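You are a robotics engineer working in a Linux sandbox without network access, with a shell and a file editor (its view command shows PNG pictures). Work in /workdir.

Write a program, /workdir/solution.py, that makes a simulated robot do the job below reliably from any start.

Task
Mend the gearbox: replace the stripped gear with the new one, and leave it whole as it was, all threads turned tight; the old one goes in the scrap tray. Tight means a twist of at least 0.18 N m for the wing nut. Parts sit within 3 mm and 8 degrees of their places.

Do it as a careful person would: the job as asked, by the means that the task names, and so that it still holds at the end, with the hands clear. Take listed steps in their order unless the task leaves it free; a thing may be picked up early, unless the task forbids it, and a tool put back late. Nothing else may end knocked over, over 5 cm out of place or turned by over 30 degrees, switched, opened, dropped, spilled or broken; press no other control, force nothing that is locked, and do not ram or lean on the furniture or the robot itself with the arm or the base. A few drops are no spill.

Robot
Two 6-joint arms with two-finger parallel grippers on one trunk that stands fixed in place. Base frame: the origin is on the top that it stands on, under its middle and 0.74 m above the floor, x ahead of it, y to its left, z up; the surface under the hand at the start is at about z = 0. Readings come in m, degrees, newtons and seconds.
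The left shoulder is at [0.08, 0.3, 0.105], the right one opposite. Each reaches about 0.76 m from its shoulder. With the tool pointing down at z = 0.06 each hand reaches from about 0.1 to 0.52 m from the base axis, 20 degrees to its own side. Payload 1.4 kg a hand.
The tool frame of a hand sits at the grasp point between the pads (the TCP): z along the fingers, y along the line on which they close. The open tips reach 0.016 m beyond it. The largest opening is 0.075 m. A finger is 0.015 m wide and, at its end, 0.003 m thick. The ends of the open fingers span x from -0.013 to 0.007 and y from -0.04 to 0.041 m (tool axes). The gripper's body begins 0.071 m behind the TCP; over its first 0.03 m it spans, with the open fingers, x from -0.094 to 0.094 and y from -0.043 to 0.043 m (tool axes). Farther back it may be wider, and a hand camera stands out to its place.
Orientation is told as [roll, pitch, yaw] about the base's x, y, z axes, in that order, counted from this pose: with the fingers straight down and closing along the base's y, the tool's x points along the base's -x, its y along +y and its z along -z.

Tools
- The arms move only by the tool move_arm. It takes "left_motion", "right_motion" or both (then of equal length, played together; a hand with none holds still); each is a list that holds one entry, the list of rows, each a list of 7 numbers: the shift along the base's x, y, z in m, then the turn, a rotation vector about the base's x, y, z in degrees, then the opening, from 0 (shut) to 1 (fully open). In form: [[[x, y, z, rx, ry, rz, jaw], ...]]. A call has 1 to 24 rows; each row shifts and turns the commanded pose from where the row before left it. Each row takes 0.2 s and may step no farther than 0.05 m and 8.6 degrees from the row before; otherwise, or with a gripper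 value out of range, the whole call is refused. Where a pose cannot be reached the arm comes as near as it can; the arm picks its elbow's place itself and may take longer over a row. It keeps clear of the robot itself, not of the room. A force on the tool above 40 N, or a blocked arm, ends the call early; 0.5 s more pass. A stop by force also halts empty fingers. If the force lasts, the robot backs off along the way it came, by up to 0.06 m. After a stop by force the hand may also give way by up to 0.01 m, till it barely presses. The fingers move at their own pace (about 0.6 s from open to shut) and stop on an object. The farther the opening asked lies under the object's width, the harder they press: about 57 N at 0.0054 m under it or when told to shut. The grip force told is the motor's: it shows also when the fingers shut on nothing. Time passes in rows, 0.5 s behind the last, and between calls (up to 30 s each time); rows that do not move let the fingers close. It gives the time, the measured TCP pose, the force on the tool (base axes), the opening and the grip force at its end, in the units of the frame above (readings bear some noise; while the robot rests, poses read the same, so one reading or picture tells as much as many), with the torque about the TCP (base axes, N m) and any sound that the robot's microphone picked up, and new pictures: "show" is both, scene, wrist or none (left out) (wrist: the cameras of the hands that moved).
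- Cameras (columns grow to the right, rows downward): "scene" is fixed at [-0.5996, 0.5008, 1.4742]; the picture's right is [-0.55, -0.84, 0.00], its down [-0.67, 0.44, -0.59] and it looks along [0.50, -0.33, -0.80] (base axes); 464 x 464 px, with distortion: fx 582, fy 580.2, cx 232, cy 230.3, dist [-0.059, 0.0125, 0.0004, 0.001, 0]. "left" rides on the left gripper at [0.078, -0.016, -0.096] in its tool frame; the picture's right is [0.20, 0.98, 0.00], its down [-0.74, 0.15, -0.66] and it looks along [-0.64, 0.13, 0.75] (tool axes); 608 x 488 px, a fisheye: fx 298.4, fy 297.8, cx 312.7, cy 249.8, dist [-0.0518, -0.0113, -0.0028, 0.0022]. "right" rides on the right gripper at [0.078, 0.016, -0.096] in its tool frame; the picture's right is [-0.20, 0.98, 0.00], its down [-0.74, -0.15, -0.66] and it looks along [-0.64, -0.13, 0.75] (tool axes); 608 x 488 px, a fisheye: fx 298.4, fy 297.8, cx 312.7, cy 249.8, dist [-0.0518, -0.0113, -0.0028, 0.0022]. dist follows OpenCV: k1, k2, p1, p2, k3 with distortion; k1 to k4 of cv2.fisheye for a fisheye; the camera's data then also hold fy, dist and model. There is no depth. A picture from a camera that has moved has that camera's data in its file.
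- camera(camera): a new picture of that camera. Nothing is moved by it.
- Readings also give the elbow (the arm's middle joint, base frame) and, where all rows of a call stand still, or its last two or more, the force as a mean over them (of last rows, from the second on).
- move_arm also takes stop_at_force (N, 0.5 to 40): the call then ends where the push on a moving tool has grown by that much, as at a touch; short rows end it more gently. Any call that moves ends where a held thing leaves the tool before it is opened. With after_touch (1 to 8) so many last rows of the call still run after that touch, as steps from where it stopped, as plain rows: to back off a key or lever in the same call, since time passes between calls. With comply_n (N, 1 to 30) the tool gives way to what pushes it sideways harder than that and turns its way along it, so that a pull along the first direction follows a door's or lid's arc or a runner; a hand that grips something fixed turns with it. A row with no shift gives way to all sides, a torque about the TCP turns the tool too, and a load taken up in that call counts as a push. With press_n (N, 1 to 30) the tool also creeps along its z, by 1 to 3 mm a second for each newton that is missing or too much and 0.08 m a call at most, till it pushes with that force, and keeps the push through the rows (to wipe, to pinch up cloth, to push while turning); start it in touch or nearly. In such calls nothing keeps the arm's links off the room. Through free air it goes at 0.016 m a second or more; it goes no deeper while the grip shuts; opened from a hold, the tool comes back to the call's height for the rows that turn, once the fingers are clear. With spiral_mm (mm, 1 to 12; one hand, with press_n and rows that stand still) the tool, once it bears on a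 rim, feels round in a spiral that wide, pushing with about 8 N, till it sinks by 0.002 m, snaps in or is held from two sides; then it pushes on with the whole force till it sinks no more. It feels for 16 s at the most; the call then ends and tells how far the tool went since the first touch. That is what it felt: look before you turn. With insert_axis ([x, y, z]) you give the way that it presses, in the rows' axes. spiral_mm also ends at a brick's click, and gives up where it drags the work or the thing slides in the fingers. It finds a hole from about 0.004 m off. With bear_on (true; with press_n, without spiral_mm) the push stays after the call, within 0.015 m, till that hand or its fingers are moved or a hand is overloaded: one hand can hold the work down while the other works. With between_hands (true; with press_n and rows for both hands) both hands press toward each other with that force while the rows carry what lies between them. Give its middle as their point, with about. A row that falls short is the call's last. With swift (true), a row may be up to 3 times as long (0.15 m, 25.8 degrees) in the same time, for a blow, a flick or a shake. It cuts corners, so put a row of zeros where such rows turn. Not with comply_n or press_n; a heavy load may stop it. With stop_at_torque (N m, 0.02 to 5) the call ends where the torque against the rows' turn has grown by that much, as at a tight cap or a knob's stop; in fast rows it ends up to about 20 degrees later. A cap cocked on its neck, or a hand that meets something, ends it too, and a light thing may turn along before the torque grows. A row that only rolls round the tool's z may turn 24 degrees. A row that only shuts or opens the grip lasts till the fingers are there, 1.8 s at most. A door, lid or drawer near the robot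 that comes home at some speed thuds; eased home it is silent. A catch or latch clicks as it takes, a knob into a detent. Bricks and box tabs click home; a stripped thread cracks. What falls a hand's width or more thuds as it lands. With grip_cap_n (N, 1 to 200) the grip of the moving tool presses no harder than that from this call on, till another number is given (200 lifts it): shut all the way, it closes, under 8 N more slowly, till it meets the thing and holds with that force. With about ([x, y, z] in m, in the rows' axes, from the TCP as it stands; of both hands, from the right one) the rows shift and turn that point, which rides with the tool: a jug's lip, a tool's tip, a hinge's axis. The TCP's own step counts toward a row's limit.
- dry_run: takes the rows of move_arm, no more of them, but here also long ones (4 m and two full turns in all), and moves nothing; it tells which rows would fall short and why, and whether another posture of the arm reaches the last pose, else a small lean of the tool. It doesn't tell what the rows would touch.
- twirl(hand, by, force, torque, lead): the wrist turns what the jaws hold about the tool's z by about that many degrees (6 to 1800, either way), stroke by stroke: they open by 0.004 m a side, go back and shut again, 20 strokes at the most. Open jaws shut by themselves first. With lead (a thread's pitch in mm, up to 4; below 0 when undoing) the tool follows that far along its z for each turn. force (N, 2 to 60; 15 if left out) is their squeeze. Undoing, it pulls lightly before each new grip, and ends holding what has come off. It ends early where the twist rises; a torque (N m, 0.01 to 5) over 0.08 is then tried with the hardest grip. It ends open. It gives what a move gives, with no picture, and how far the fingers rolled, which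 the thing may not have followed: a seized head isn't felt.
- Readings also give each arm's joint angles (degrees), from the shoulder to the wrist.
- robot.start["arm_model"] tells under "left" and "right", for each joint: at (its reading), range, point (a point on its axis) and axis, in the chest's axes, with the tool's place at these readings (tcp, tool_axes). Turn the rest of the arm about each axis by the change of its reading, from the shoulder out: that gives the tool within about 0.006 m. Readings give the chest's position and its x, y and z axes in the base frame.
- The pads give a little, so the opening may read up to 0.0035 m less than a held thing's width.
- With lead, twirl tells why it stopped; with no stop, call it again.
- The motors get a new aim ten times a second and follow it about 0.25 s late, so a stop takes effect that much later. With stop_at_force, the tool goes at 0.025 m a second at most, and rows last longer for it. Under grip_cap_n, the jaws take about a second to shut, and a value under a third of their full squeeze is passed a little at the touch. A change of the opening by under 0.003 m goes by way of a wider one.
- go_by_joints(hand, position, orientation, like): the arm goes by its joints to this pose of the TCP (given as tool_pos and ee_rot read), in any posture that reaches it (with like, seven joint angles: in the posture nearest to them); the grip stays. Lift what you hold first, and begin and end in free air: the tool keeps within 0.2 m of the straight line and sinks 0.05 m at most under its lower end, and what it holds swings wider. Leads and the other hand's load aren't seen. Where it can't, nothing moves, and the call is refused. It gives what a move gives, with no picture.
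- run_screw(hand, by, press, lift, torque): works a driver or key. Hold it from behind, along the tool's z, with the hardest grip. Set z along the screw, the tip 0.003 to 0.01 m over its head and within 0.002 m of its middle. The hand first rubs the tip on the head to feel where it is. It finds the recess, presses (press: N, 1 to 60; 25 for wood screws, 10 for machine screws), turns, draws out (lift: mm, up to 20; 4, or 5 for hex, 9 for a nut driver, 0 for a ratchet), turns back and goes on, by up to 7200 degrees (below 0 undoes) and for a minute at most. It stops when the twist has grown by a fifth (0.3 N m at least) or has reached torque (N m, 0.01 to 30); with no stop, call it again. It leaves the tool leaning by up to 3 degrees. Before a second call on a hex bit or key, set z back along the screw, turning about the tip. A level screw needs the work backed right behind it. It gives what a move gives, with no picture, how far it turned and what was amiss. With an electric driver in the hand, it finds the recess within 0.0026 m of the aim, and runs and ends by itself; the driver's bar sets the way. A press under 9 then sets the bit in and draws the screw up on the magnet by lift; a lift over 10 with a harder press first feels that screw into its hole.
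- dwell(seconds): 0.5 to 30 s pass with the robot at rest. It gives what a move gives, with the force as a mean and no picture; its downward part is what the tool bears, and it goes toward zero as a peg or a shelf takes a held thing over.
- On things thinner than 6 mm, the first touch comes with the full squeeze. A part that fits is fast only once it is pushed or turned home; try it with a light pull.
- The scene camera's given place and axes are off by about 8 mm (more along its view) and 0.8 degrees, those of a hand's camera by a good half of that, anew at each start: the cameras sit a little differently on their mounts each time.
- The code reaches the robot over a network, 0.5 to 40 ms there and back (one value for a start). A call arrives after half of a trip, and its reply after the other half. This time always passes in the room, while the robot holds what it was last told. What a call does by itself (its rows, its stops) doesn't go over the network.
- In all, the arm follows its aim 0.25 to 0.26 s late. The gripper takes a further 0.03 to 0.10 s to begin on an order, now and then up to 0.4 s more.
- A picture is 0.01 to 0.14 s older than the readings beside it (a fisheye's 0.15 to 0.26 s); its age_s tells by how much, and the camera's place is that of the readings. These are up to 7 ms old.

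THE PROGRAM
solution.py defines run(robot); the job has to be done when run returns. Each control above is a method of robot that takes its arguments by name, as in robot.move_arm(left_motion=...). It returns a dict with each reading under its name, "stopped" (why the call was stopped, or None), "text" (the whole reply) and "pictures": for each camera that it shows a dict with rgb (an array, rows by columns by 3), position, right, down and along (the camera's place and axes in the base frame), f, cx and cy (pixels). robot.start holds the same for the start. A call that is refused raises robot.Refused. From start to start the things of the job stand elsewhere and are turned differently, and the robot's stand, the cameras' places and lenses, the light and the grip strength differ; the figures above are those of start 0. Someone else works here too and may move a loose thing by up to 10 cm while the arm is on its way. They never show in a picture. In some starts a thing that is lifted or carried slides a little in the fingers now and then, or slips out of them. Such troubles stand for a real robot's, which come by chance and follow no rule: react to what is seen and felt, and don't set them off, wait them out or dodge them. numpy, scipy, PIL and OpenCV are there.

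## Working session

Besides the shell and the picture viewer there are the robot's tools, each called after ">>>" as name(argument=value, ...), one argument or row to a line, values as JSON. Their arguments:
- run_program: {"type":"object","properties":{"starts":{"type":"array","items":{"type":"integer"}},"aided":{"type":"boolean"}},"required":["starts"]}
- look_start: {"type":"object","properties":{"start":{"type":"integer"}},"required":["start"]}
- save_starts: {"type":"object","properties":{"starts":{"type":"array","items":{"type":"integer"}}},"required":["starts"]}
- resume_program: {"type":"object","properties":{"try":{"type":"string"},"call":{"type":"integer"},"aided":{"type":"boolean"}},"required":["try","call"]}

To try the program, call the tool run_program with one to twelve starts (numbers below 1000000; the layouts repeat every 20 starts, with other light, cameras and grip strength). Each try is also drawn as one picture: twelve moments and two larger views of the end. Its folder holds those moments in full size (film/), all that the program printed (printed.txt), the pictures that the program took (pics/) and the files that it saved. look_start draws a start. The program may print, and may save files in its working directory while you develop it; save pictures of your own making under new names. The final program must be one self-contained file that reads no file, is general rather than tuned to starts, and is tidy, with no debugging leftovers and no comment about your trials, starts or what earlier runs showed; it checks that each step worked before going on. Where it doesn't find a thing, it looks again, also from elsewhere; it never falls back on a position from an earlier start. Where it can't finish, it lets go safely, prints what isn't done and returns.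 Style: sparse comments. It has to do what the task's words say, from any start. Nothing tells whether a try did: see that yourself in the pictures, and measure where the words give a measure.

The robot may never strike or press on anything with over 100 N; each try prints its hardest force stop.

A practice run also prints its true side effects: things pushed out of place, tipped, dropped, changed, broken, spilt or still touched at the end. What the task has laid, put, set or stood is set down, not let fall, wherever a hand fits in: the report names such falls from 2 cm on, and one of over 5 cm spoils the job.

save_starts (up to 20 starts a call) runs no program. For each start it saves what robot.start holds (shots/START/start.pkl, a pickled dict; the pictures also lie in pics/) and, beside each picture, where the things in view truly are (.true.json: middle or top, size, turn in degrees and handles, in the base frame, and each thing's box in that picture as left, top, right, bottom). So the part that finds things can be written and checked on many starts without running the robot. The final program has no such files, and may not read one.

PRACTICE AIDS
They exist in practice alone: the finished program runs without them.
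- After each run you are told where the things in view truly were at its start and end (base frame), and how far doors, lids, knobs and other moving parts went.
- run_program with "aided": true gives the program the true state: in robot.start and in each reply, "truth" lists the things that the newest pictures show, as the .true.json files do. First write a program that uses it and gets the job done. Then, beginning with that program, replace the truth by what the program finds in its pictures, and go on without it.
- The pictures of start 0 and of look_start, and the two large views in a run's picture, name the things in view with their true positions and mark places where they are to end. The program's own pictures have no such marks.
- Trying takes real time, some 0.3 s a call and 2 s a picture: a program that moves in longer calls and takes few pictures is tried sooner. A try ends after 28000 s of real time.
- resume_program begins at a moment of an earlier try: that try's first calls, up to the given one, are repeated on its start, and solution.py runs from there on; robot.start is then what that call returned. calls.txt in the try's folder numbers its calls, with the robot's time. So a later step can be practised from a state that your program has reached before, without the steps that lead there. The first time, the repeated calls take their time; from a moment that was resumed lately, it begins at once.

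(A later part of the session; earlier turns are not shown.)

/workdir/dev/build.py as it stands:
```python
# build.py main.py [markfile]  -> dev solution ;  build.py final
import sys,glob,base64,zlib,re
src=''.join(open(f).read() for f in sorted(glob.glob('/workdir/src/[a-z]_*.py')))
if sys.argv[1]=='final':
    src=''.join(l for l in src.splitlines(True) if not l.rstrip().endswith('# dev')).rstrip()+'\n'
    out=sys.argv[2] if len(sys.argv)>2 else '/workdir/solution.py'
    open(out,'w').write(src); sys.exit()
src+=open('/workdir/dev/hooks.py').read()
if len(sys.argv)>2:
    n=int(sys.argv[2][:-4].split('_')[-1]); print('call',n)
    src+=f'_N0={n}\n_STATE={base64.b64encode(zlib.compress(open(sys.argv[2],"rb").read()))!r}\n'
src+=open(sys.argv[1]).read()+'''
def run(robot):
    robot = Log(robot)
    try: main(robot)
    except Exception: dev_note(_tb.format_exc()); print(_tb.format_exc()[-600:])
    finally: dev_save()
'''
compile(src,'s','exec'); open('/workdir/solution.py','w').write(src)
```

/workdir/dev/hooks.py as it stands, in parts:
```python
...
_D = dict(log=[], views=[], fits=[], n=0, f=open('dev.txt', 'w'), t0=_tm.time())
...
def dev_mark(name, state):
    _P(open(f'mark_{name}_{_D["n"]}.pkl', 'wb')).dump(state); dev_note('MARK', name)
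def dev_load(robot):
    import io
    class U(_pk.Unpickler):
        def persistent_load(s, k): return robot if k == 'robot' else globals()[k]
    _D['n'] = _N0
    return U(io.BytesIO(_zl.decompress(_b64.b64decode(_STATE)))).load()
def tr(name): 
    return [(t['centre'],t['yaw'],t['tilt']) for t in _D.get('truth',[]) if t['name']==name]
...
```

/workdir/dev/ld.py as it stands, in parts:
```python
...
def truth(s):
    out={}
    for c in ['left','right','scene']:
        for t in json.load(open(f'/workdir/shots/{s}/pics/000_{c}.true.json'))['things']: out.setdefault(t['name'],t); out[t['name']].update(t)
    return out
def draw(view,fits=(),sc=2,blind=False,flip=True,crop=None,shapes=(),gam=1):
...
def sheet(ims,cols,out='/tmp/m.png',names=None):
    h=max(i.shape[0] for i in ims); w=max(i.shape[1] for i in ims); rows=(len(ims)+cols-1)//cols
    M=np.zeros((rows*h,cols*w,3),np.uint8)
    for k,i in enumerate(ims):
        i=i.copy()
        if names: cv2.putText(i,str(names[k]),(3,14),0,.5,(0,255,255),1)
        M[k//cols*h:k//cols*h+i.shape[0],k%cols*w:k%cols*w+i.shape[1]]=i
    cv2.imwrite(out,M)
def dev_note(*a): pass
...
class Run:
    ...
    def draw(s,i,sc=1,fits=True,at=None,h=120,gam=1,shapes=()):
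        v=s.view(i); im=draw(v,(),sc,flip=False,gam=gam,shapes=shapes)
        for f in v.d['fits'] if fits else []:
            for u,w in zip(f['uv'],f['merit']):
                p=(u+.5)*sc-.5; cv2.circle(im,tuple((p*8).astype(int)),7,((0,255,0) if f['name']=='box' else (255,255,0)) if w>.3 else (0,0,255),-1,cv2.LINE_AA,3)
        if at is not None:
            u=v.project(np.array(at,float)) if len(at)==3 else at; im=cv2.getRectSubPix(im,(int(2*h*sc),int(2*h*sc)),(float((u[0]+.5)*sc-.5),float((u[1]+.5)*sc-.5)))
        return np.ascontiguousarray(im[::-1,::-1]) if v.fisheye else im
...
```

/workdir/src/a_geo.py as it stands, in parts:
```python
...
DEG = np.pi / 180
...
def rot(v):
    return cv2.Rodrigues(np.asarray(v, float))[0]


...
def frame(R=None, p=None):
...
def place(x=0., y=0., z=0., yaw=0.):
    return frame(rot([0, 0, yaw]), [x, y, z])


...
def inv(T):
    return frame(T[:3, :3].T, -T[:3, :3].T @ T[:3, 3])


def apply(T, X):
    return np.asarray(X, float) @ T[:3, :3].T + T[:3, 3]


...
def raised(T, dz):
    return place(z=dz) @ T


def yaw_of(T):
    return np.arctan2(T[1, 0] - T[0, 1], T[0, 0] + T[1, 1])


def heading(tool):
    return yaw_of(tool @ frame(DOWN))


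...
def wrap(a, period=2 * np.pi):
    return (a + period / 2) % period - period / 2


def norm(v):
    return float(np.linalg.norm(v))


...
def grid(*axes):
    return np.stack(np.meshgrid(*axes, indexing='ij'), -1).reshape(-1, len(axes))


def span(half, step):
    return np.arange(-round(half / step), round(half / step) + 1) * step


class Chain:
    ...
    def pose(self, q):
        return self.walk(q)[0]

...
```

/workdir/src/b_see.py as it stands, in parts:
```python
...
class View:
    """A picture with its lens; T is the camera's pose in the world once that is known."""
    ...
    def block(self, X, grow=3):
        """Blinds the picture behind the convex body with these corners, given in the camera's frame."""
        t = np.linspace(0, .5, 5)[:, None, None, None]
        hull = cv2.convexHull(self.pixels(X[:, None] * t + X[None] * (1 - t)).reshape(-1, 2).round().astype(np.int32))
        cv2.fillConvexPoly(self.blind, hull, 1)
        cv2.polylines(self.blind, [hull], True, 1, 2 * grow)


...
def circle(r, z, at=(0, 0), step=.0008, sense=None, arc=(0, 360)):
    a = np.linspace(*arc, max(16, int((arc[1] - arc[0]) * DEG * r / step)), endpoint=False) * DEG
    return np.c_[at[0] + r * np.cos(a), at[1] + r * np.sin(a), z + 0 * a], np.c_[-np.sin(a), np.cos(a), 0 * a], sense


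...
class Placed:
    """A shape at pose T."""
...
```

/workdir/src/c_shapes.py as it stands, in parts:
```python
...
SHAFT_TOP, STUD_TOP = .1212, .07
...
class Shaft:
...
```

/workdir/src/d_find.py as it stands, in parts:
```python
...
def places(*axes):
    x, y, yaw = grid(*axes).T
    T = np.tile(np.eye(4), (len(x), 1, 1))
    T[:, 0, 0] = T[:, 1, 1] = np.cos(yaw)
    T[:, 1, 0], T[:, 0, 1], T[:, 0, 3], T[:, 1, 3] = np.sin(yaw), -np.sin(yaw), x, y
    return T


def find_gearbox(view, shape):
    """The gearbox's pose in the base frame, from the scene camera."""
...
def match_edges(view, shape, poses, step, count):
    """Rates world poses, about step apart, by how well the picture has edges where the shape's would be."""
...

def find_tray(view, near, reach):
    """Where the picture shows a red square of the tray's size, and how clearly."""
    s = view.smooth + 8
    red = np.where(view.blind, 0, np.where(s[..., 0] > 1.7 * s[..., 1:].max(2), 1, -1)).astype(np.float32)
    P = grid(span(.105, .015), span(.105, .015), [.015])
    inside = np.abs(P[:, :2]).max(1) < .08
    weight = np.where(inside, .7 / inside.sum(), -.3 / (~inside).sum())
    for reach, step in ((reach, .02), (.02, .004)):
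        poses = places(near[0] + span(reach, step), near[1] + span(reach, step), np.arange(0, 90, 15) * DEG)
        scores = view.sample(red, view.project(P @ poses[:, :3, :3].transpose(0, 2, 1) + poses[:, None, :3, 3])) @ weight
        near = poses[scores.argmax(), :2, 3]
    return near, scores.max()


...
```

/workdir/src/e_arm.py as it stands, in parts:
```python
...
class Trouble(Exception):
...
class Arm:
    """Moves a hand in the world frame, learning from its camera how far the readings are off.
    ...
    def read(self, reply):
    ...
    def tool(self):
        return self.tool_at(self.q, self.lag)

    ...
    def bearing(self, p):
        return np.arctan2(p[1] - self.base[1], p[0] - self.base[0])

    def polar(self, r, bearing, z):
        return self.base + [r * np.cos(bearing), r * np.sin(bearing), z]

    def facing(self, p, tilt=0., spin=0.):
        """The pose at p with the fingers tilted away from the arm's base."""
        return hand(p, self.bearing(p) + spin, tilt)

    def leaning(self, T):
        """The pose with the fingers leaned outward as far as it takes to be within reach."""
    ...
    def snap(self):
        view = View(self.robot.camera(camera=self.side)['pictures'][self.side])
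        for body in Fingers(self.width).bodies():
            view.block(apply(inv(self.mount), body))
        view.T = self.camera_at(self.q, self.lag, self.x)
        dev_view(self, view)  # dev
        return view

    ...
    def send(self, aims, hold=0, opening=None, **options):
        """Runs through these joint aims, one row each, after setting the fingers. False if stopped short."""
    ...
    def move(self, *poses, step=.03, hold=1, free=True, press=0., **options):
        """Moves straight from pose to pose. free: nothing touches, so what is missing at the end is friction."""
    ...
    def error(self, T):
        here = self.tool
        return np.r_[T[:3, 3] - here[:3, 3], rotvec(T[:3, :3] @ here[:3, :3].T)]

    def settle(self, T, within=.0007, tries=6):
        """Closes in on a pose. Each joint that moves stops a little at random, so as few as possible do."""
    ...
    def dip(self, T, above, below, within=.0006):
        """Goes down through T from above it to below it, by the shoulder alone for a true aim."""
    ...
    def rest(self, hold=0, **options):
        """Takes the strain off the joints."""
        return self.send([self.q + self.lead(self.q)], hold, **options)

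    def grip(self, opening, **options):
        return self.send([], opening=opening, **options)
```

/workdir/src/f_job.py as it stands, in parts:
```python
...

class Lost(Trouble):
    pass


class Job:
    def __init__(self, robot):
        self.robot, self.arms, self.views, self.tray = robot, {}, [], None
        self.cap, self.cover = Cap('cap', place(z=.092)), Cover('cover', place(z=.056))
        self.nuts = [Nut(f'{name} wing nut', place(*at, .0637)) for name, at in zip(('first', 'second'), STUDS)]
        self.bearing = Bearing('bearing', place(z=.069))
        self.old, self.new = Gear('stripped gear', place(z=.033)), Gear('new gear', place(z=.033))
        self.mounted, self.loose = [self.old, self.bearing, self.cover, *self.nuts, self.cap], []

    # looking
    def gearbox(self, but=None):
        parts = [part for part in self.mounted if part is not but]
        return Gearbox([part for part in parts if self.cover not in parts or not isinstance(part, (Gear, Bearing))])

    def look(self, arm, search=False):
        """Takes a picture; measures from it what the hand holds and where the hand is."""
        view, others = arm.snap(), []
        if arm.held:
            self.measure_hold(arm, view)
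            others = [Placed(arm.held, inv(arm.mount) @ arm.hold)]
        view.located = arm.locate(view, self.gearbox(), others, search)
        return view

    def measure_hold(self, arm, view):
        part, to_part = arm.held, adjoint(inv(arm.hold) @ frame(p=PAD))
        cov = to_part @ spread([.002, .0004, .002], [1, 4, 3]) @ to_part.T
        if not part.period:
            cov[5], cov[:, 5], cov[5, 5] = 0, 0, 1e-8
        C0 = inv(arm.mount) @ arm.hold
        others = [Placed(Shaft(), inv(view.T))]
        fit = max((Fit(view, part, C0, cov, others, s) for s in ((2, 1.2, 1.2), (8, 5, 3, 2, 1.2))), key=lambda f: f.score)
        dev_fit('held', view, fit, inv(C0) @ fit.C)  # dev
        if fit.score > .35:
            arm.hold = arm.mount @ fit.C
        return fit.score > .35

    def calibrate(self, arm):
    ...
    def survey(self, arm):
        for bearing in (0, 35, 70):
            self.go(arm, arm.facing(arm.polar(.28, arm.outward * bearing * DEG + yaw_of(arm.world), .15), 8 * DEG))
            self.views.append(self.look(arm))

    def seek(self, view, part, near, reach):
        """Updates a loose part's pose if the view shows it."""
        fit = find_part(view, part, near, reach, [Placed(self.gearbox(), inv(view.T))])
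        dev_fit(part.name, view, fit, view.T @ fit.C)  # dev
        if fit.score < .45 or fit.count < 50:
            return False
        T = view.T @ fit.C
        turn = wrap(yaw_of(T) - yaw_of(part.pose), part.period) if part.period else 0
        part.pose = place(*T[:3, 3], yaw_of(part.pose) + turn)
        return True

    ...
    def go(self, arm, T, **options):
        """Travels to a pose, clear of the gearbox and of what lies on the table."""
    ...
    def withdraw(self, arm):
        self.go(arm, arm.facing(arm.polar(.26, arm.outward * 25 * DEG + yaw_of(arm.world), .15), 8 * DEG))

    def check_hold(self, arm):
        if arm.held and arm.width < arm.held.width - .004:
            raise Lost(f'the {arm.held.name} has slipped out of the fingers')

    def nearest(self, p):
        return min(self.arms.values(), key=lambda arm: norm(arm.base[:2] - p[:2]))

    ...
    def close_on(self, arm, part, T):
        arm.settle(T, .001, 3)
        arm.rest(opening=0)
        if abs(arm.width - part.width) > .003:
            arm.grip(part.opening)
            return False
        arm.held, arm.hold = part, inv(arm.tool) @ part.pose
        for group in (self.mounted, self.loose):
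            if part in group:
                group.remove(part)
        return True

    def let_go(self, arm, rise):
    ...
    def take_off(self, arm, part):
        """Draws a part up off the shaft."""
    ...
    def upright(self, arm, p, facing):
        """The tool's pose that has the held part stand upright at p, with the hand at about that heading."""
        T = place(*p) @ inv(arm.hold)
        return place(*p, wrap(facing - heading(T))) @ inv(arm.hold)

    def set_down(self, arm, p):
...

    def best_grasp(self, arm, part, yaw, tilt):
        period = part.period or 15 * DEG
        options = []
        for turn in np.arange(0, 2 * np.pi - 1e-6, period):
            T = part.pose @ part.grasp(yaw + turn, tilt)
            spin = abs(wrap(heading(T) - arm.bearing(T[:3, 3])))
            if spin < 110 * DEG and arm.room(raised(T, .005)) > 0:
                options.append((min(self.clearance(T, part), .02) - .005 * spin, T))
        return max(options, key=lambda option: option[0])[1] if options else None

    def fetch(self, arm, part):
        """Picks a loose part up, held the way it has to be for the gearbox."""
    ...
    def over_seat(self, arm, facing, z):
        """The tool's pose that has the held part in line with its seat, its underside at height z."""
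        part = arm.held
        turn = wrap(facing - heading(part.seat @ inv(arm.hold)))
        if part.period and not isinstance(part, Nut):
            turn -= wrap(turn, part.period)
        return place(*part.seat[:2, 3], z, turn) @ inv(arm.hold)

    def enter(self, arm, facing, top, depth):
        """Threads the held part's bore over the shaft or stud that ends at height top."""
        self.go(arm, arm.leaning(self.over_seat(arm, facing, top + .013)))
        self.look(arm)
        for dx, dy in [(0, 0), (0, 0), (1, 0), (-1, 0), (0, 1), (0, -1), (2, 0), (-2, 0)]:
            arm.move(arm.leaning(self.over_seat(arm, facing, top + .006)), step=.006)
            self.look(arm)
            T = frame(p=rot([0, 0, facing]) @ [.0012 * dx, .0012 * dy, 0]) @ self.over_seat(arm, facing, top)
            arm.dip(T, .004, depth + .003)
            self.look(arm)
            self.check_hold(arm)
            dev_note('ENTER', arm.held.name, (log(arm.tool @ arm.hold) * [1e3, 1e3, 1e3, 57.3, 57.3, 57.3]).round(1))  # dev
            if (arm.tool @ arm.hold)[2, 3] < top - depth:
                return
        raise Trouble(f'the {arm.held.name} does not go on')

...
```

```bash
cd /workdir; python - <<'EOF'
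exec(open('dev/ld.py').read())
R=Run('015_start2'); n=len(R.views)
sheet([R.draw(i,sc=5,at=(300,240),h=42,fits=False,gam=.7) for i in (0,1,2,3,4,5,7,8,9)],3)
for s in range(20):
    t=json.load(open(f'shots/{s}/pics/000_scene.true.json'))['things']
    print(s,[(x['name'][:8],x['yaw']) for x in t if 'nut' in x['name'] or 'gear' in x['name'] or 'tray' in x['name']])
EOF
```

```text
0 [('new gear', 151.0), ('gearbox ', -90.0), ('wing nut', -90.0), ('wing nut', -90.0), ('scrap tr', -90.0), ('scrap tr', -90.0)]
1 [('new gear', 166.0), ('gearbox ', -90.0), ('wing nut', -90.0), ('wing nut', -90.0), ('scrap tr', -90.0), ('scrap tr', -90.0)]
2 [('new gear', 7.0), ('gearbox ', -90.0), ('wing nut', -90.0), ('wing nut', -90.0), ('scrap tr', -90.0), ('scrap tr', -90.0)]
3 [('new gear', 158.0), ('gearbox ', -90.0), ('wing nut', -90.0), ('wing nut', -90.0), ('scrap tr', -90.0), ('scrap tr', -90.0)]
4 [('new gear', 91.0), ('gearbox ', -90.0), ('wing nut', -90.0), ('wing nut', -90.0), ('scrap tr', -90.0), ('scrap tr', -90.0)]
5 [('new gear', -165.0), ('gearbox ', -90.0), ('wing nut', -90.0), ('wing nut', -90.0), ('scrap tr', -90.0), ('scrap tr', -90.0)]
6 [('new gear', -6.0), ('gearbox ', -90.0), ('wing nut', -90.0), ('wing nut', -90.0), ('scrap tr', -90.0), ('scrap tr', -90.0)]
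7 [('new gear', -171.0), ('gearbox ', -90.0), ('wing nut', -90.0), ('wing nut', -90.0), ('scrap tr', -90.0), ('scrap tr', -90.0)]
8 [('new gear', 110.0), ('gearbox ', -90.0), ('wing nut', -90.0), ('wing nut', -90.0), ('scrap tr', -90.0), ('scrap tr', -90.0)]
9 [('new gear', 9.0), ('gearbox ', -90.0), ('wing nut', -90.0), ('wing nut', -90.0), ('scrap tr', -90.0), ('scrap tr', -90.0)]
10 [('new gear', 27.0), ('gearbox ', -90.0), ('wing nut', -90.0), ('wing nut', -90.0), ('scrap tr', -90.0), ('scrap tr', -90.0)]
11 [('new gear', 108.0), ('gearbox ', -90.0), ('wing nut', -90.0), ('wing nut', -90.0), ('scrap tr', -90.0), ('scrap tr', -90.0)]
12 [('new gear', 30.0), ('gearbox ', -90.0), ('wing nut', -90.0), ('wing nut', -90.0), ('scrap tr', -90.0), ('scrap tr', -90.0)]
13 [('new gear', -126.0), ('gearbox ', -90.0), ('wing nut', -90.0), ('wing nut', -90.0), ('scrap tr', -90.0), ('scrap tr', -90.0)]
14 [('new gear', -62.0), ('gearbox ', -90.0), ('wing nut', -90.0), ('wing nut', -90.0), ('scrap tr', -90.0), ('scrap tr', -90.0)]
15 [('new gear', 177.0), ('gearbox ', -90.0), ('wing nut', -90.0), ('wing nut', -90.0), ('scrap tr', -90.0), ('scrap tr', -90.0)]
16 [('new gear', -149.0), ('gearbox ', -90.0), ('wing nut', -90.0), ('wing nut', -90.0), ('scrap tr', -90.0), ('scrap tr', -90.0)]
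17 [('new gear', -111.0), ('gearbox ', -90.0), ('wing nut', -90.0), ('scrap tr', -90.0), ('scrap tr', -90.0)]
18 [('new gear', 31.0), ('gearbox ', -90.0), ('wing nut', -90.0), ('wing nut', -90.0), ('scrap tr', -90.0), ('scrap tr', -90.0)]
19 [('new gear', 155.0), ('gearbox ', -90.0), ('wing nut', -90.0), ('wing nut', -90.0), ('scrap tr', -90.0), ('scrap tr', -90.0)]
```

View /tmp/m.png

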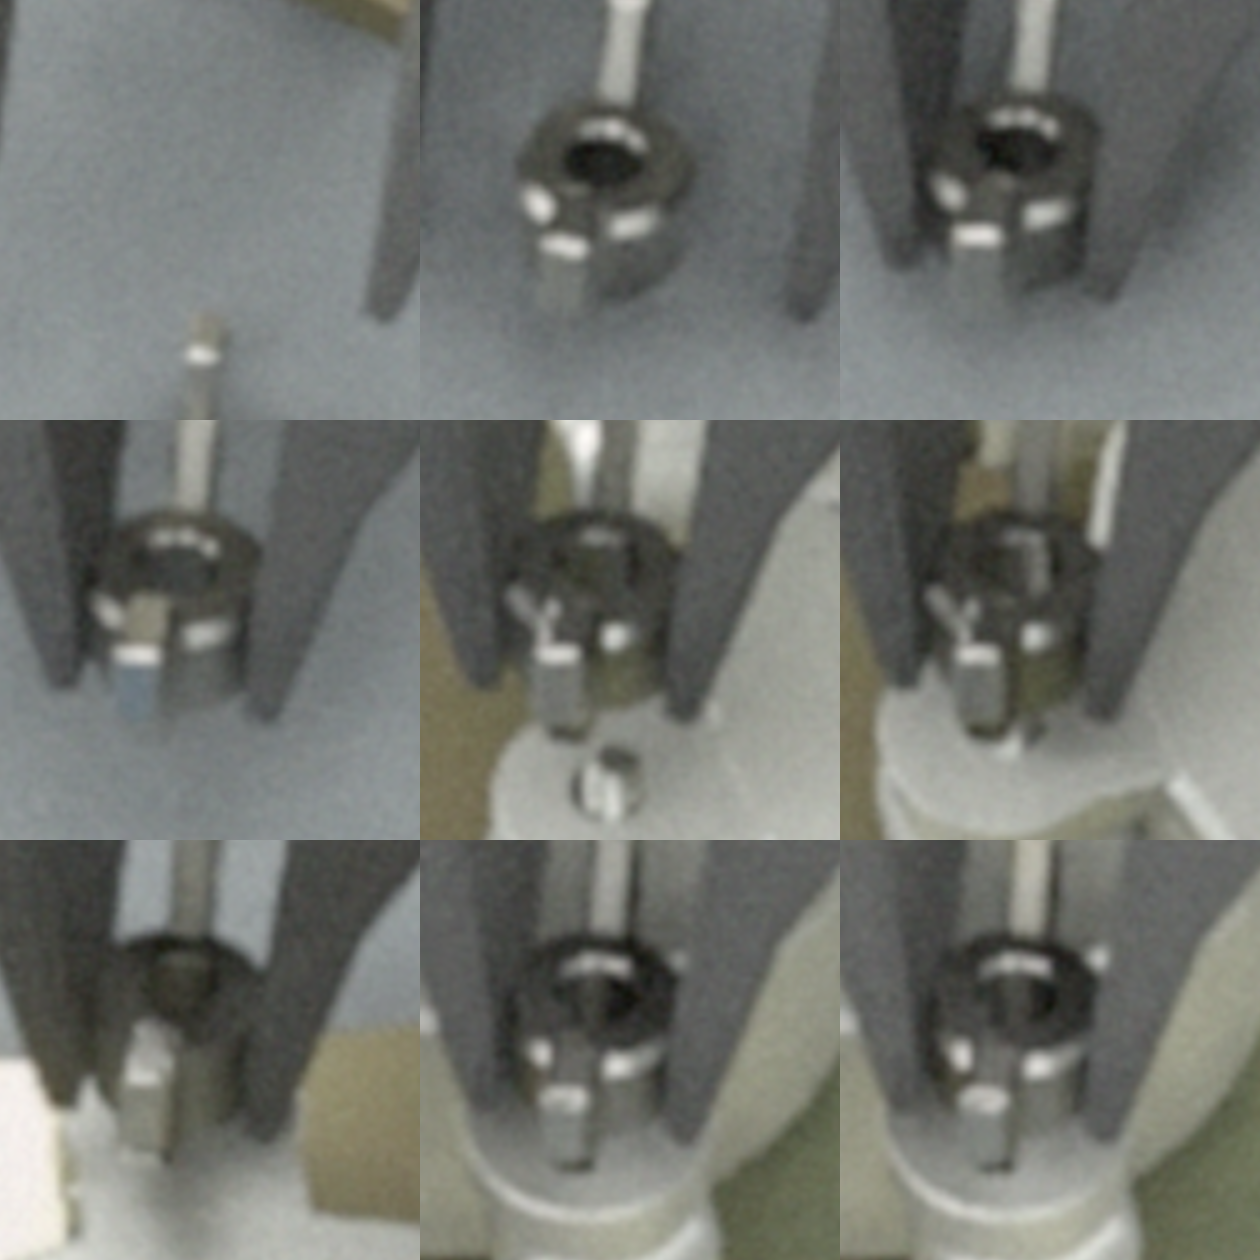

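```bash
cd /workdir; python - <<'EOF'
import re
s=open('src/f_job.py').read()

s=s.replace('''        view, others = arm.snap(), []
        if arm.held:
            self.measure_hold(arm, view)
''','''        view, others = arm.snap(), []
        if arm.held:
            if not isinstance(arm.held, Nut):
                self.measure_hold(arm, view)
''')
s=s.replace('''        C0 = inv(arm.mount) @ arm.hold
        others = [Placed(Shaft(), inv(view.T))]''','''        C0 = inv(arm.mount) @ centred(arm.hold)
        others = [Placed(Shaft(), inv(view.T))]''')
s=s.replace('''class Job:
''','''def centred(hold):
    """A part's pose in the tool's frame as the flat pads make it: with its axis midway between them."""
    return frame(rot([-hold[1, 2], 0, 0]) @ hold[:3, :3], hold[:3, 3] * [1, 0, 1])


class Job:
''')
s=s.replace('''        arm.held, arm.hold = part, inv(arm.tool) @ part.pose
        for group in (self.mounted, self.loose):
            if part in group:
                group.remove(part)
        return True
''','''        self.take(arm, part)
        return True

    def take(self, arm, part):
        arm.held, arm.hold = part, centred(inv(arm.tool) @ part.pose)
        for group in (self.mounted, self.loose):
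            if part in group:
                group.remove(part)
''')
s=s.replace('''    def seek(self, view, part, near, reach):''','''    def search(self, arm, part, near):
        """Looks over the arm's side of the table, first where the part is most likely to be."""
        spots = [(r, arm.outward * a * DEG + yaw_of(arm.world)) for r, a in grid((.19, .29), np.arange(-50, 101, 30))]
        for r, a in sorted(spots, key=lambda spot: norm(arm.polar(*spot, 0)[:2] - near)):
            self.go(arm, arm.leaning(arm.facing(arm.polar(r, a, .15))))
            if self.seek(self.look(arm), part, arm.polar(r + .02, a, 0)[:2], .12):
                return True
        return False

    def seek(self, view, part, near, reach):''')
s=s.replace('''            arm.dip(T, .004, depth + .003)''','''            arm.dip(T, .004, depth + .006)''')
s=s.replace('''    def best_grasp(self''','''    def spot_tray(self, view, near, reach):
        middle, score = find_tray(view, near, reach)
        dev_note('tray', middle, round(score, 2))  # dev
        if score > .2:
            self.tray = middle
        return score > .2

    def scrap(self, arm):
        for _ in range(4):
            was = self.tray
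            self.go(arm, arm.leaning(self.upright(arm, [*was, .08], arm.bearing(was))))
            view = self.look(arm)
            for solid in arm.held.solids:
                rims = np.vstack([circle(solid.r0, z, step=.02)[0] for z in (solid.z0, solid.z1)])
                view.block(apply(inv(arm.mount) @ arm.hold, rims))
            if self.spot_tray(view, was, .12) and norm(self.tray - was) < .02 and self.set_down(arm, np.r_[self.tray, .004]):
                return
        raise Trouble('the stripped gear does not go into the tray')

    def best_grasp(self''')
s=s.rstrip()+'''

    # wing nuts

    def swing(self, arm, nut, spin, z, rise=0., step=23, **options):
        """Turns the hand about the nut's stud till it heads spin away from the arm's line."""
        toward = arm.bearing(nut.seat[:3, 3])
        start = wrap(heading(arm.tool) - toward)
        count = int(abs(spin - start) / (step * DEG)) + 1
        grasp = inv(arm.hold) if arm.held else nut.grasp(0, 0)
        poses = [place(*nut.seat[:2, 3], z + rise * t, toward + start + (spin - start) * t - heading(grasp)) @ grasp
                 for t in np.arange(1, count + 1) / count]
        return arm.move(*poses, step=1, swift=step > 8.5, **options)

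    def regrip(self, arm, nut, spin, z):
        """Opens the fingers and swings them round to where they can take the nut again."""
        arm.rest()
        self.swing(arm, nut, spin, z, opening=.05)
        T = place(*nut.seat[:2, 3], z, arm.bearing(nut.seat[:3, 3]) + spin) @ nut.grasp(0, 0)
        if norm(arm.error(T)[:3]) > .003:
            arm.settle(T, .002, 2)

    def unscrew(self, arm, nut):
        toward, z = arm.bearing(nut.seat[:3, 3]), nut.seat[2, 3]
        self.go(arm, arm.leaning(raised(place(*nut.seat[:3, 3], toward) @ nut.grasp(0, 0), .04)), opening=.05)
        yaw = find_turn(self.look(arm), nut)
        spin = wrap(yaw + 90 * DEG - toward + 15 * DEG, np.pi) - 15 * DEG
        T = place(*nut.seat[:3, 3], toward + spin) @ nut.grasp(0, 0)
        arm.move(arm.leaning(raised(T, .03)))
        arm.move(T, step=.008)
        self.look(arm)
        arm.settle(T, .0012, 3)
        for stroke in range(24):
            arm.rest(opening=0)
            gripped, low = abs(arm.width - nut.width) < .003, arm.tool[2, 3]
            nut.pose = place(*nut.seat[:2, 3], z, heading(arm.tool) + 90 * DEG)
            hold = inv(arm.tool) @ nut.pose
            if gripped:
                self.swing(arm, nut, 90 * DEG, z, .008, hold=1 + (stroke > 8), free=False)
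                dev_note('UNDO', stroke, arm.width, round((arm.tool[2, 3] - low) * 1000, 1), arm.reply[arm.side + '_force'], tr('wing nut'))  # dev
                if arm.tool[2, 3] > low + .0045:
                    nut.pose = arm.tool @ hold
                    self.take(arm, nut)
                    arm.move(arm.leaning(raised(arm.tool, .025)), step=.008, free=False)
                    return self.check_hold(arm)
                z += .0005
                self.regrip(arm, nut, -90 * DEG, z)
            else:
                raise Trouble(f'the fingers do not get hold of the {nut.name}')
        raise Trouble(f'the {nut.name} does not come off')

    def start_thread(self, arm):
        nut = arm.held
        toward = arm.bearing(nut.seat[:3, 3])
        for shift in (0, 0, .002, -.002):
            self.go(arm, arm.leaning(self.over_seat(arm, toward, STUD_TOP + .015)))
            self.look(arm)
            arm.move(self.over_seat(arm, toward, STUD_TOP + .008), step=.006)
            self.look(arm)
            arm.dip(self.over_seat(arm, toward, STUD_TOP) @ frame(p=[shift, 0, 0]), .004, .005, .0008)
            self.swing(arm, nut, 100 * DEG, STUD_TOP - .002, step=16, press=3, free=False)
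            self.swing(arm, nut, -90 * DEG, STUD_TOP - .002, step=8.3, press=3, free=False)
            low = arm.tool[2, 3]
            arm.move(raised(arm.tool, .007), step=.003, free=False)
            self.check_hold(arm)
            dev_note('THREAD', round((arm.tool[2, 3] - low) * 1000, 1), arm.reply[arm.side + '_force'], tr('wing nut'))  # dev
            if arm.tool[2, 3] < low + .003:
                return
        raise Trouble(f'the {nut.name} does not catch the thread')

    def screw_on(self, arm):
        nut = arm.held
        self.start_thread(arm)
        arm.held, nut.pose = None, nut.seat
        self.mounted.append(nut)
        toward, z, idle = arm.bearing(nut.seat[:3, 3]), STUD_TOP - .001, []
        for stroke in range(20):
            self.regrip(arm, nut, wrap(heading(arm.tool) - toward, np.pi) % np.pi if stroke and idle[-1] > 1 else 90 * DEG, z)
            arm.grip(0)
            if abs(arm.width - nut.width) > .003:
                raise Trouble(f'the fingers do not get hold of the {nut.name}')
            free = self.swing(arm, nut, -90 * DEG, z, -.0005, step=8, hold=0, free=False, stop_at_torque=.1)
            twist = arm.reply[arm.side + '_moment'][2]
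            dev_note('RUN', stroke, free, twist, arm.width, round(heading(arm.tool) / DEG), tr('wing nut'))  # dev
            z = max(z - .0005, nut.seat[2, 3])
            if free and (len(idle) < 3 or twist < np.median(idle) + .08):
                idle.append(twist)
                continue
            base = np.median(idle) if idle else .1
            while wrap(heading(arm.tool) - toward) > -112 * DEG:
                arm.send([arm.q_aim - np.eye(6)[5] * arm.roll * 3.5 * DEG], 1)
                twist = arm.reply[arm.side + '_moment'][2] - base
                dev_note('TIGHT', round(twist, 2), np.degrees(arm.q_aim - arm.q)[5].round(1), round(heading(arm.tool) / DEG), tr('wing nut'))  # dev
                if twist > TIGHT:
                    arm.rest()
                    arm.grip(.05)
                    arm.move(arm.leaning(raised(arm.tool, .04)), step=.01, free=False)
                    return
            idle.append(2)
        raise Trouble(f'the {nut.name} does not get tight')

    # the whole job

    def begin(self):
        picture = self.robot.start['pictures']['scene']
        for _ in range(3):
            base = find_gearbox(View(picture), self.gearbox())
            if base is not None:
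                break
            picture = self.robot.camera(camera='scene')['pictures']['scene']
        else:
            raise Trouble('the gearbox is not to be seen')
        self.pole = inv(base)[:2, 3]
        arms = [Arm(self.robot, side, base) for side in ('right', 'left')]
        for arm in arms:
            self.arms[arm.side] = arm
            self.calibrate(arm)
            self.survey(arm)
        ahead = [(view, view.T[:2, 3] + .12 * view.T[:2, 2] / norm(view.T[:2, 2])) for view in self.views[::-1]]
        if not any(self.spot_tray(view, near, .16) for view, near in ahead[::-1]):
            raise Trouble('the scrap tray is not to be seen')
        if not (any(self.seek(view, self.new, near, .15) for view, near in ahead[:3])
                or any(self.search(arm, self.new, arm.base[:2]) for arm in arms[::-1])):
            raise Trouble('the new gear is not to be seen')
        self.loose.append(self.new)

    def handle(self, part, leave):
        """Takes the part from where it is and hands it to leave."""
        arm = self.nearest(self.tray if part is self.old else part.pose[:2, 3] if part is self.new else part.seat[:2, 3])
        if part not in self.mounted:
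            self.fetch(arm, part)
        elif isinstance(part, Nut):
            self.unscrew(arm, part)
        else:
            self.take_off(arm, part)
        leave(arm)

    def steps(self):
        for part in (self.cap, *self.nuts, self.cover, self.bearing):
            yield f'take off the {part.name}', part, self.park
        yield 'scrap the stripped gear', self.old, self.scrap
        for part in (self.new, self.bearing, self.cover, *self.nuts, self.cap):
            yield f'fit the {part.name}', part, self.screw_on if isinstance(part, Nut) else self.put_on
'''
s=s.replace('''class Lost(''','''TIGHT = .3


class Lost(''')
open('src/f_job.py','w').write(s)
d=open('src/d_find.py').read()
d=d.replace('''def find_tray(''','''def find_turn(view, nut):
    """How a wing nut is turned on its stud."""
    poses = nut.seat @ places(span(.002, .001), span(.002, .001), np.arange(0, np.pi, 5 * DEG))
    return yaw_of(poses[match_edges(view, nut, poses, .001, 250).argmax()])


def find_tray(''')
open('src/d_find.py','w').write(d)
EOF
cat > exp/full.py <<'EOF'
def main(robot):
    if '_STATE' in globals(): J=dev_load(robot)
    else:
        J=Job(robot); J.begin(); J.stage=0; dev_mark('s0',J)
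    try:
        for k,(name,part,leave) in list(enumerate(J.steps()))[J.stage:globals().get('UNTIL',99)]:
            dev_note('STEP',k,name,_D.get('time'))
            J.handle(part,leave); J.stage=k+1; dev_mark(f's{k+1}',J)
        for A in J.arms.values(): J.withdraw(A)
    except Trouble:
        for A in J.arms.values(): A.snap()
        dev_mark('fail',J); raise
EOF
python dev/build.py exp/full.py; python - <<'EOF'
import pickle,sys
exec(open('/workdir/dev/ld.py').read())
for s in range(20):
    t=truth(s); print(s,t['gearbox cover']['centre'][:2],t['new gear']['centre'][:2] if 'new gear' in t else None)
EOF
```

```text
0 [0.31, 0.05] [0.27, 0.321]
1 [0.31, 0.1] [0.367, 0.334]
2 [0.31, 0.1] [0.371, 0.293]
3 [0.36, 0.1] [0.197, 0.381]
4 [0.31, -0.05] [0.166, 0.222]
5 [0.26, 0.1] [0.248, 0.303]
6 [0.26, 0.0] [0.265, 0.279]
7 [0.31, 0.0] [0.305, 0.205]
8 [0.36, 0.1] [0.437, 0.369]
9 [0.36, 0.1] [0.263, 0.416]
10 [0.31, -0.05] [0.26, 0.182]
11 [0.31, -0.05] [0.313, 0.246]
12 [0.31, 0.1] [0.376, 0.345]
13 [0.31, 0.0] [0.364, 0.242]
14 [0.26, 0.1] [0.271, 0.335]
15 [0.36, 0.1] [0.287, 0.319]
16 [0.31, 0.05] [0.369, 0.275]
17 [0.26, 0.0] [0.279, 0.184]
18 [0.26, 0.1] [0.231, 0.348]
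19 [0.31, 0.05] [0.245, 0.218]
```

```bash
cd /workdir; python - <<'EOF'
s=open('src/f_job.py').read()
s=s.replace('''        toward, z, idle = arm.bearing(nut.seat[:3, 3]), STUD_TOP - .001, []
        for stroke in range(20):
            self.regrip(arm, nut, wrap(heading(arm.tool) - toward, np.pi) % np.pi if stroke and idle[-1] > 1 else 90 * DEG, z)
''','''        toward, z, spin, idle = arm.bearing(nut.seat[:3, 3]), STUD_TOP - .001, 90 * DEG, []
        for stroke in range(20):
            self.regrip(arm, nut, spin, z)
''')
s=s.replace('''                idle.append(twist)
                continue
''','''                idle.append(twist)
                spin = 90 * DEG
                continue
''')
s=s.replace('''            idle.append(2)
''','''            spin = wrap(heading(arm.tool) - toward) + np.pi
''')
open('src/f_job.py','w').write(s)
EOF
python dev/build.py exp/full.py
```

```text
(no output)
```

>>> run_program(
  starts=[0,4,8,17],
  aided=true,
)

```text
start 0: the program ran to its end; ended at 327 s after 209 calls; force stops 4, the hardest at 62 N; side effects: none; picture: runs/017_start0/film.png
truly, at the start (base frame, m): new gear middle [0.27, 0.321, 0.018], turned 151.0 degrees; gearbox cover middle [0.31, 0.05, 0.072], turned -90.0 degrees; wing nut middle [0.31, 0.123, 0.073], turned -90.0 degrees; wing nut middle [0.31, -0.023, 0.073], turned -90.0 degrees; spline cap middle [0.31, 0.05, 0.108], turned -90.0 degrees; scrap tray top [0.32, -0.27, 0.004], turned -90.0 degrees; scrap tray middle [0.32, -0.27, 0.015], turned -90.0 degrees; leaflet middle [0.599, 0.079, 0.133], turned -70.0 degrees; parts bin middle [0.665, -0.48, 0.063], turned -88.0 degrees
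truly, at the end (base frame, m): new gear middle [0.27, 0.321, 0.018], turned 151.0 degrees; gearbox cover middle [0.31, 0.05, 0.072], turned -90.0 degrees; wing nut middle [0.39, 0.297, 0.01], turned -162.0 degrees; wing nut middle [0.31, -0.023, 0.079], turned -61.0 degrees; spline cap middle [0.344, 0.222, 0.016], turned -60.0 degrees; scrap tray top [0.32, -0.27, 0.004], turned -90.0 degrees; scrap tray middle [0.32, -0.27, 0.015], turned -90.0 degrees; leaflet middle [0.601, 0.073, 0.133], turned -70.0 degrees
 File "solution.py", line 1486, in run
    try: main(robot)
         ~~~~^^^^^^^
  File "solution.py", line 1478, in main
    J.handle(part,leave); J.stage=k+1; dev_mark(f's{k+1}',J)
    ~~~~~~~~^^^^^^^^^^^^
  File "solution.py", line 1407, in handle
    self.unscrew(arm, part)
    ~~~~~~~~~~~~^^^^^^^^^^^
  File "solution.py", line 1318, in unscrew
    return self.check_hold(arm)
           ~~~~~~~~~~~~~~~^^^^^
  File "solution.py", line 1051, in check_hold
    raise Lost(f'the {arm.held.name} has slipped out of the fingers')
<run_path>.Lost: the second wing nut has slipped out of the fingers

start 4: the program ran to its end; ended at 343 s after 196 calls; force stops 0; side effects: sd cover is still touched; picture: runs/017_start4/film.png
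truly, at the start (base frame, m): new gear middle [0.166, 0.222, 0.018], turned 91.0 degrees; gearbox cover middle [0.31, -0.05, 0.072], turned -90.0 degrees; wing nut middle [0.31, 0.023, 0.073], turned -90.0 degrees; wing nut middle [0.31, -0.123, 0.073], turned -90.0 degrees; spline cap middle [0.31, -0.05, 0.108], turned -90.0 degrees; scrap tray top [0.32, -0.37, 0.004], turned -90.0 degrees; scrap tray middle [0.32, -0.37, 0.015], turned -90.0 degrees; leaflet middle [0.564, -0.121, 0.133], turned -86.0 degrees; parts bin middle [0.665, -0.58, 0.063], turned -88.0 degrees
truly, at the end (base frame, m): new gear middle [0.166, 0.222, 0.018], turned 91.0 degrees; gearbox cover middle [0.308, -0.051, 0.146], turned -90.0 degrees; wing nut middle [0.271, -0.552, 0.01], turned 106.0 degrees; spline cap middle [0.192, -0.528, 0.016], turned 163.0 degrees; stripped gear middle [0.31, -0.05, 0.051], turned -90.0 degrees; scrap tray top [0.32, -0.37, 0.004], turned -90.0 degrees; leaflet middle [0.564, -0.121, 0.133], turned -86.0 degrees; scrap tray middle [0.32, -0.37, 0.015], turned -90.0 degrees
Traceback (most recent call last):
  File "solution.py", line 1486, in run
    try: main(robot)
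         ~~~~^^^^^^^
  File "solution.py", line 1478, in main
    J.handle(part,leave); J.stage=k+1; dev_mark(f's{k+1}',J)
    ~~~~~~~~^^^^^^^^^^^^
  File "solution.py", line 1410, in handle
    leave(arm)
    ~~~~~^^^^^
  File "solution.py", line 1171, in park
    raise Trouble(f'there is no room for the {part.name}')
<run_path>.Trouble: there is no room for the cover

start 8: the program ran to its end; ended at 508 s after 348 calls; force stops 0; side effects: none; picture: runs/017_start8/film.png
truly, at the start (base frame, m): new gear middle [0.437, 0.369, 0.018], turned 110.0 degrees; gearbox cover middle [0.36, 0.1, 0.072], turned -90.0 degrees; wing nut middle [0.36, 0.173, 0.073], turned -90.0 degrees; wing nut middle [0.36, 0.027, 0.073], turned -90.0 degrees; spline cap middle [0.36, 0.1, 0.108], turned -90.0 degrees; scrap tray top [0.37, -0.22, 0.004], turned -90.0 degrees; scrap tray middle [0.37, -0.22, 0.015], turned -90.0 degrees; leaflet middle [0.685, 0.073, 0.133], turned -84.0 degrees; parts bin middle [0.715, -0.43, 0.063], turned -88.0 degrees
truly, at the end (base frame, m): gearbox cover middle [0.361, 0.1, 0.072], turned -90.0 degrees; wing nut middle [0.36, 0.173, 0.079], turned 111.0 degrees; wing nut middle [0.307, 0.365, 0.01], turned 175.0 degrees; spline cap middle [0.357, 0.275, 0.016], turned -61.0 degrees; stripped gear middle [0.389, -0.229, 0.022], turned -132.0 degrees; scrap tray top [0.37, -0.22, 0.004], turned -90.0 degrees; scrap tray middle [0.37, -0.22, 0.015], turned -90.0 degrees; leaflet middle [0.685, 0.073, 0.133], turned -84.0 degrees; parts bin middle [0.715, -0.43, 0.063], turned -88.0 degrees
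      ~~~~^^^^^^^
  File "solution.py", line 1478, in main
    J.handle(part,leave); J.stage=k+1; dev_mark(f's{k+1}',J)
    ~~~~~~~~^^^^^^^^^^^^
  File "solution.py", line 1410, in handle
    leave(arm)
    ~~~~~^^^^^
  File "solution.py", line 1346, in screw_on
    self.start_thread(arm)
    ~~~~~~~~~~~~~~~~~^^^^^
  File "solution.py", line 1338, in start_thread
    self.check_hold(arm)
    ~~~~~~~~~~~~~~~^^^^^
  File "solution.py", line 1051, in check_hold
    raise Lost(f'the {arm.held.name} has slipped out of the fingers')
<run_path>.Lost: the first wing nut has slipped out of the fingers

start 17: the program ran to its end; ended at 550 s after 371 calls; force stops 2, the hardest at 56 N; side effects: none; picture: runs/017_start17/film.png
truly, at the start (base frame, m): new gear middle [0.279, 0.184, 0.018], turned -111.0 degrees; gearbox cover middle [0.26, 0.0, 0.072], turned -90.0 degrees; wing nut middle [0.26, 0.073, 0.073], turned -90.0 degrees; spline cap middle [0.26, 0.0, 0.108], turned -90.0 degrees; scrap tray top [0.27, -0.32, 0.004], turned -90.0 degrees; scrap tray middle [0.27, -0.32, 0.015], turned -90.0 degrees; leaflet middle [0.565, 0.012, 0.133], turned -94.0 degrees; parts bin middle [0.615, -0.53, 0.063], turned -88.0 degrees
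truly, at the end (base frame, m): gearbox cover middle [0.261, 0.001, 0.072], turned -90.0 degrees; wing nut middle [0.316, 0.395, 0.01], turned -139.0 degrees; wing nut middle [0.246, -0.516, 0.01], turned 115.0 degrees; spline cap middle [0.36, 0.302, 0.016], turned -32.0 degrees; stripped gear middle [0.272, -0.317, 0.022], turned -147.0 degrees; scrap tray top [0.27, -0.32, 0.004], turned -90.0 degrees; scrap tray middle [0.27, -0.32, 0.015], turned -90.0 degrees; parts bin middle [0.615, -0.53, 0.063], turned -88.0 degrees; leaflet middle [0.565, 0.012, 0.133], turned -94.0 degrees
Traceback (most recent call last):
  File "solution.py", line 1486, in run
    try: main(robot)
         ~~~~^^^^^^^
  File "solution.py", line 1478, in main
    J.handle(part,leave); J.stage=k+1; dev_mark(f's{k+1}',J)
    ~~~~~~~~^^^^^^^^^^^^
  File "solution.py", line 1405, in handle
    self.fetch(arm, part)
    ~~~~~~~~~~^^^^^^^^^^^
  File "solution.py", line 1213, in fetch
    raise Trouble(f'the {part.name} is not to be seen')
<run_path>.Trouble: the first wing nut is not to be seen
```

```bash
cd /workdir; cat > dev/lg.sh <<'EOF'
#!/bin/bash
# lg.sh run [from to] : condensed log
f=/workdir/runs/$1/dev.txt
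if [ -z "$2" ]; then grep -v " view \| move \| settle \| fit box\| fit held\|^ \|MARK\|^[0-9]* dip" $f | cut -c1-${W:-170}
else awk -v a=$2 -v b=$3 '$1>=a && $1<=b && $2!="view"' $f | cut -c1-${W:-200}; fi
EOF
chmod +x dev/lg.sh; W=420 dev/lg.sh 017_start0
```

```text
30 tray [ 0.0184 -0.3195] 0.84
30 fit new gear 0.28 316 [-258.73  658.14   -0.41    0.01   -0.     20.06]
30 fit new gear 0.76 134 [-40.01 270.1    0.19  -0.11   0.17   0.54]
30 STEP 0 take off the cap 39.9
47 fit cap 0.82 124 [ 34.25 172.3    0.94  -0.23   0.44   0.  ]
47 STEP 1 take off the first wing nut 63.7
55 UNDO 0 0.0148 0.2 [3.4, -2.3, -1.4] [([0.31, 0.123, 0.073], 53.0, 0), ([0.31, -0.023, 0.073], -90.0, 0)]
61 UNDO 1 0.0148 0.5 [2.6, -1.4, -2.8] [([0.31, 0.123, 0.074], -129.0, 0), ([0.31, -0.023, 0.073], -90.0, 0)]
67 UNDO 2 0.0148 0.5 [4.6, -0.5, -0.8] [([0.31, 0.123, 0.074], 52.0, 0), ([0.31, -0.023, 0.073], -90.0, 0)]
71 UNDO 3 0.0148 0.8 [4.5, -1.9, -0.5] [([0.31, 0.123, 0.075], -121.0, 0), ([0.31, -0.023, 0.073], -90.0, 0)]
77 UNDO 4 0.014 0.8 [7.3, 1.0, -0.5] [([0.31, 0.123, 0.075], 71.0, 0), ([0.31, -0.023, 0.073], -90.0, 0)]
83 SHORT time_s: 119.5 | left_tool_pos: [0.3077, 0.1153, 0.0837] | left_ee_rot: [-0.1, -0.6, -115.1] | left_force: [-5.6, 10.2, -2.8] | left_moment: [-2.71, -1.73, -1.6] | left_width: 0.0137 | left_grasp_force: 57.8 | left_joint angles: [44.1, 11.2, 0.0, 101.6, 67.1, 89.4, -71.0] | left joints allow a turn about the tool's z of: [40.0, -200.0] | stops so far: 1, the hardest at 59 N | stopped in row 5 (left hand): the
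83 UNDO 5 0.0137 -0.0 [-5.6, 10.2, -2.8] [([0.31, 0.123, 0.075], 82.0, 0), ([0.31, -0.023, 0.073], -90.0, 0)]
89 SHORT time_s: 126.2 | left_tool_pos: [0.3057, 0.1106, 0.0824] | left_ee_rot: [-1.3, -4.3, -111.8] | left_force: [-15.0, 24.4, -8.0] | left_moment: [-4.87, -3.73, -4.75] | left_width: 0.0088 | left_grasp_force: 57.2 | left_joint angles: [42.8, 11.8, 0.0, 100.6, 67.2, 85.5, -69.1] | left joints allow a turn about the tool's z of: [40.0, -200.0] | stops so far: 2, the hardest at 59 N | stopped in row 5 (left hand): t
89 UNDO 6 0.0088 0.3 [-15.0, 24.4, -8.0] [([0.31, 0.123, 0.075], 58.0, 0), ([0.31, -0.023, 0.073], -90.0, 0)]
95 SHORT time_s: 133.2 | left_tool_pos: [0.3078, 0.1132, 0.0829] | left_ee_rot: [-1.2, -0.5, -119.3] | left_force: [0.0, 1.6, 1.3] | left_moment: [-0.95, -0.6, -1.12] | left_width: 0.0137 | left_grasp_force: 56.8 | left_joint angles: [44.5, 11.8, 0.0, 101.1, 68.2, 89.2, -74.8] | left joints allow a turn about the tool's z of: [40.0, -200.0] | stops so far: 3, the hardest at 62 N | stopped in row 5 (left hand): the fo
95 UNDO 7 0.0137 0.3 [0.0, 1.6, 1.3] [([0.31, 0.123, 0.075], 76.0, 0), ([0.31, -0.023, 0.073], -90.0, 0)]
101 SHORT time_s: 139.9 | left_tool_pos: [0.3087, 0.1175, 0.0819] | left_ee_rot: [-0.3, -0.6, -116.2] | left_force: [-13.4, 20.0, -7.2] | left_moment: [-4.18, -3.02, -3.93] | left_width: 0.0139 | left_grasp_force: 56.8 | left_joint angles: [43.7, 11.2, 0.0, 102.0, 66.9, 89.3, -72.5] | left joints allow a turn about the tool's z of: [40.0, -200.0] | stops so far: 4, the hardest at 62 N | stopped in row 5 (left hand): 
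101 UNDO 8 0.0139 -0.3 [-13.4, 20.0, -7.2] [([0.31, 0.123, 0.076], 82.0, 0), ([0.31, -0.023, 0.073], -90.0, 0)]
107 UNDO 9 0.014 0.6 [3.2, -0.5, -4.0] [([0.31, 0.123, 0.076], -108.0, 0), ([0.31, -0.023, 0.073], -90.0, 0)]
113 UNDO 10 0.014 0.2 [3.2, -0.9, -1.1] [([0.31, 0.123, 0.076], 73.0, 0), ([0.31, -0.023, 0.073], -90.0, 0)]
117 UNDO 11 0.014 0.2 [3.0, -1.0, -2.1] [([0.31, 0.123, 0.077], -108.0, 0), ([0.31, -0.023, 0.073], -90.0, 0)]
122 UNDO 12 0.014 0.5 [3.3, -0.1, -3.1] [([0.31, 0.123, 0.077], 72.0, 0), ([0.31, -0.023, 0.073], -90.0, 0)]
128 UNDO 13 0.014 0.3 [3.2, -2.2, -1.4] [([0.31, 0.123, 0.078], -108.0, 0), ([0.31, -0.023, 0.073], -90.0, 0)]
132 UNDO 14 0.014 0.2 [2.0, -1.6, -0.7] [([0.31, 0.123, 0.078], 72.0, 0), ([0.31, -0.023, 0.073], -90.0, 0)]
136 UNDO 15 0.0139 8.5 [3.7, -2.8, 0.9] [([0.309, 0.124, 0.087], -107.0, 1), ([0.31, -0.023, 0.073], -90.0, 0)]
144 fit first wing nut 0.48 174 [ 79.36 245.99   0.45  -0.14  -0.1  130.73]
144 STEP 2 take off the second wing nut 212.6
153 UNDO 0 0.0148 -0.0 [2.0, 3.4, -1.0] [([0.39, 0.297, 0.01], -162.0, 0), ([0.31, -0.023, 0.073], -42.0, 0)]
157 UNDO 1 0.0148 0.5 [2.6, 3.2, -0.3] [([0.39, 0.297, 0.01], -162.0, 0), ([0.31, -0.023, 0.074], 137.0, 0)]
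161 UNDO 2 0.0146 0.7 [2.6, 2.6, 0.6] [([0.39, 0.297, 0.01], -162.0, 0), ([0.31, -0.023, 0.074], -54.0, 0)]
166 UNDO 3 0.0142 0.3 [0.6, 3.2, -0.2] [([0.39, 0.297, 0.01], -162.0, 0), ([0.31, -0.023, 0.075], 123.0, 0)]
170 UNDO 4 0.014 0.6 [3.8, 4.0, 0.0] [([0.39, 0.297, 0.01], -162.0, 0), ([0.31, -0.023, 0.075], -61.0, 0)]
174 UNDO 5 0.014 0.7 [4.0, 5.0, -1.4] [([0.39, 0.297, 0.01], -162.0, 0), ([0.31, -0.023, 0.076], 119.0, 0)]
178 UNDO 6 0.014 0.6 [2.5, 3.6, 0.1] [([0.39, 0.297, 0.01], -162.0, 0), ([0.31, -0.023, 0.076], -62.0, 0)]
182 UNDO 7 0.014 0.5 [2.7, 4.1, 0.3] [([0.39, 0.297, 0.01], -162.0, 0), ([0.31, -0.023, 0.077], 119.0, 0)]
186 UNDO 8 0.014 0.3 [3.5, 4.6, -0.2] [([0.39, 0.297, 0.01], -162.0, 0), ([0.31, -0.023, 0.077], -61.0, 0)]
190 UNDO 9 0.014 0.4 [2.7, 3.0, -0.9] [([0.39, 0.297, 0.01], -162.0, 0), ([0.31, -0.023, 0.078], 119.0, 0)]
194 UNDO 10 0.014 0.5 [2.4, 4.6, -0.3] [([0.39, 0.297, 0.01], -162.0, 0), ([0.31, -0.023, 0.078], -61.0, 0)]
198 UNDO 11 0.014 0.3 [2.5, 4.4, -1.0] [([0.39, 0.297, 0.01], -162.0, 0), ([0.31, -0.023, 0.079], 119.0, 0)]
202 UNDO 12 0.014 4.4 [3.2, 3.6, 0.6] [([0.39, 0.297, 0.01], -162.0, 0), ([0.31, -0.022, 0.083], -61.0, 0)]
206 SHORT time_s: 325.6 | right_tool_pos: [0.3101, -0.0049, 0.0927] | right_ee_rot: [-0.3, -8.1, 80.6] | right_force: [-4.7, -3.9, -1.4] | right_moment: [0.07, 0.04, 0.0] | right_width: 0.0 | right_grasp_force: 43.6 | right_joint angles: [51.3, 27.6, 0.0, 76.6, 68.5, 86.3, -29.0] | right joints allow a turn about the tool's z of: [140.0, -100.0] | stops so far: 4, the hardest at 62 N | stopped in row 8 (right hand): 
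206 UNDO 13 0.0 6.0 [-4.7, -3.9, -1.4] [([0.39, 0.297, 0.01], -162.0, 0), ([0.31, -0.023, 0.079], -61.0, 0)]
209 Traceback (most recent call last):
<run_path>.Lost: the second wing nut has slipped out of the fingers

209 real 572 sim 327.2
```

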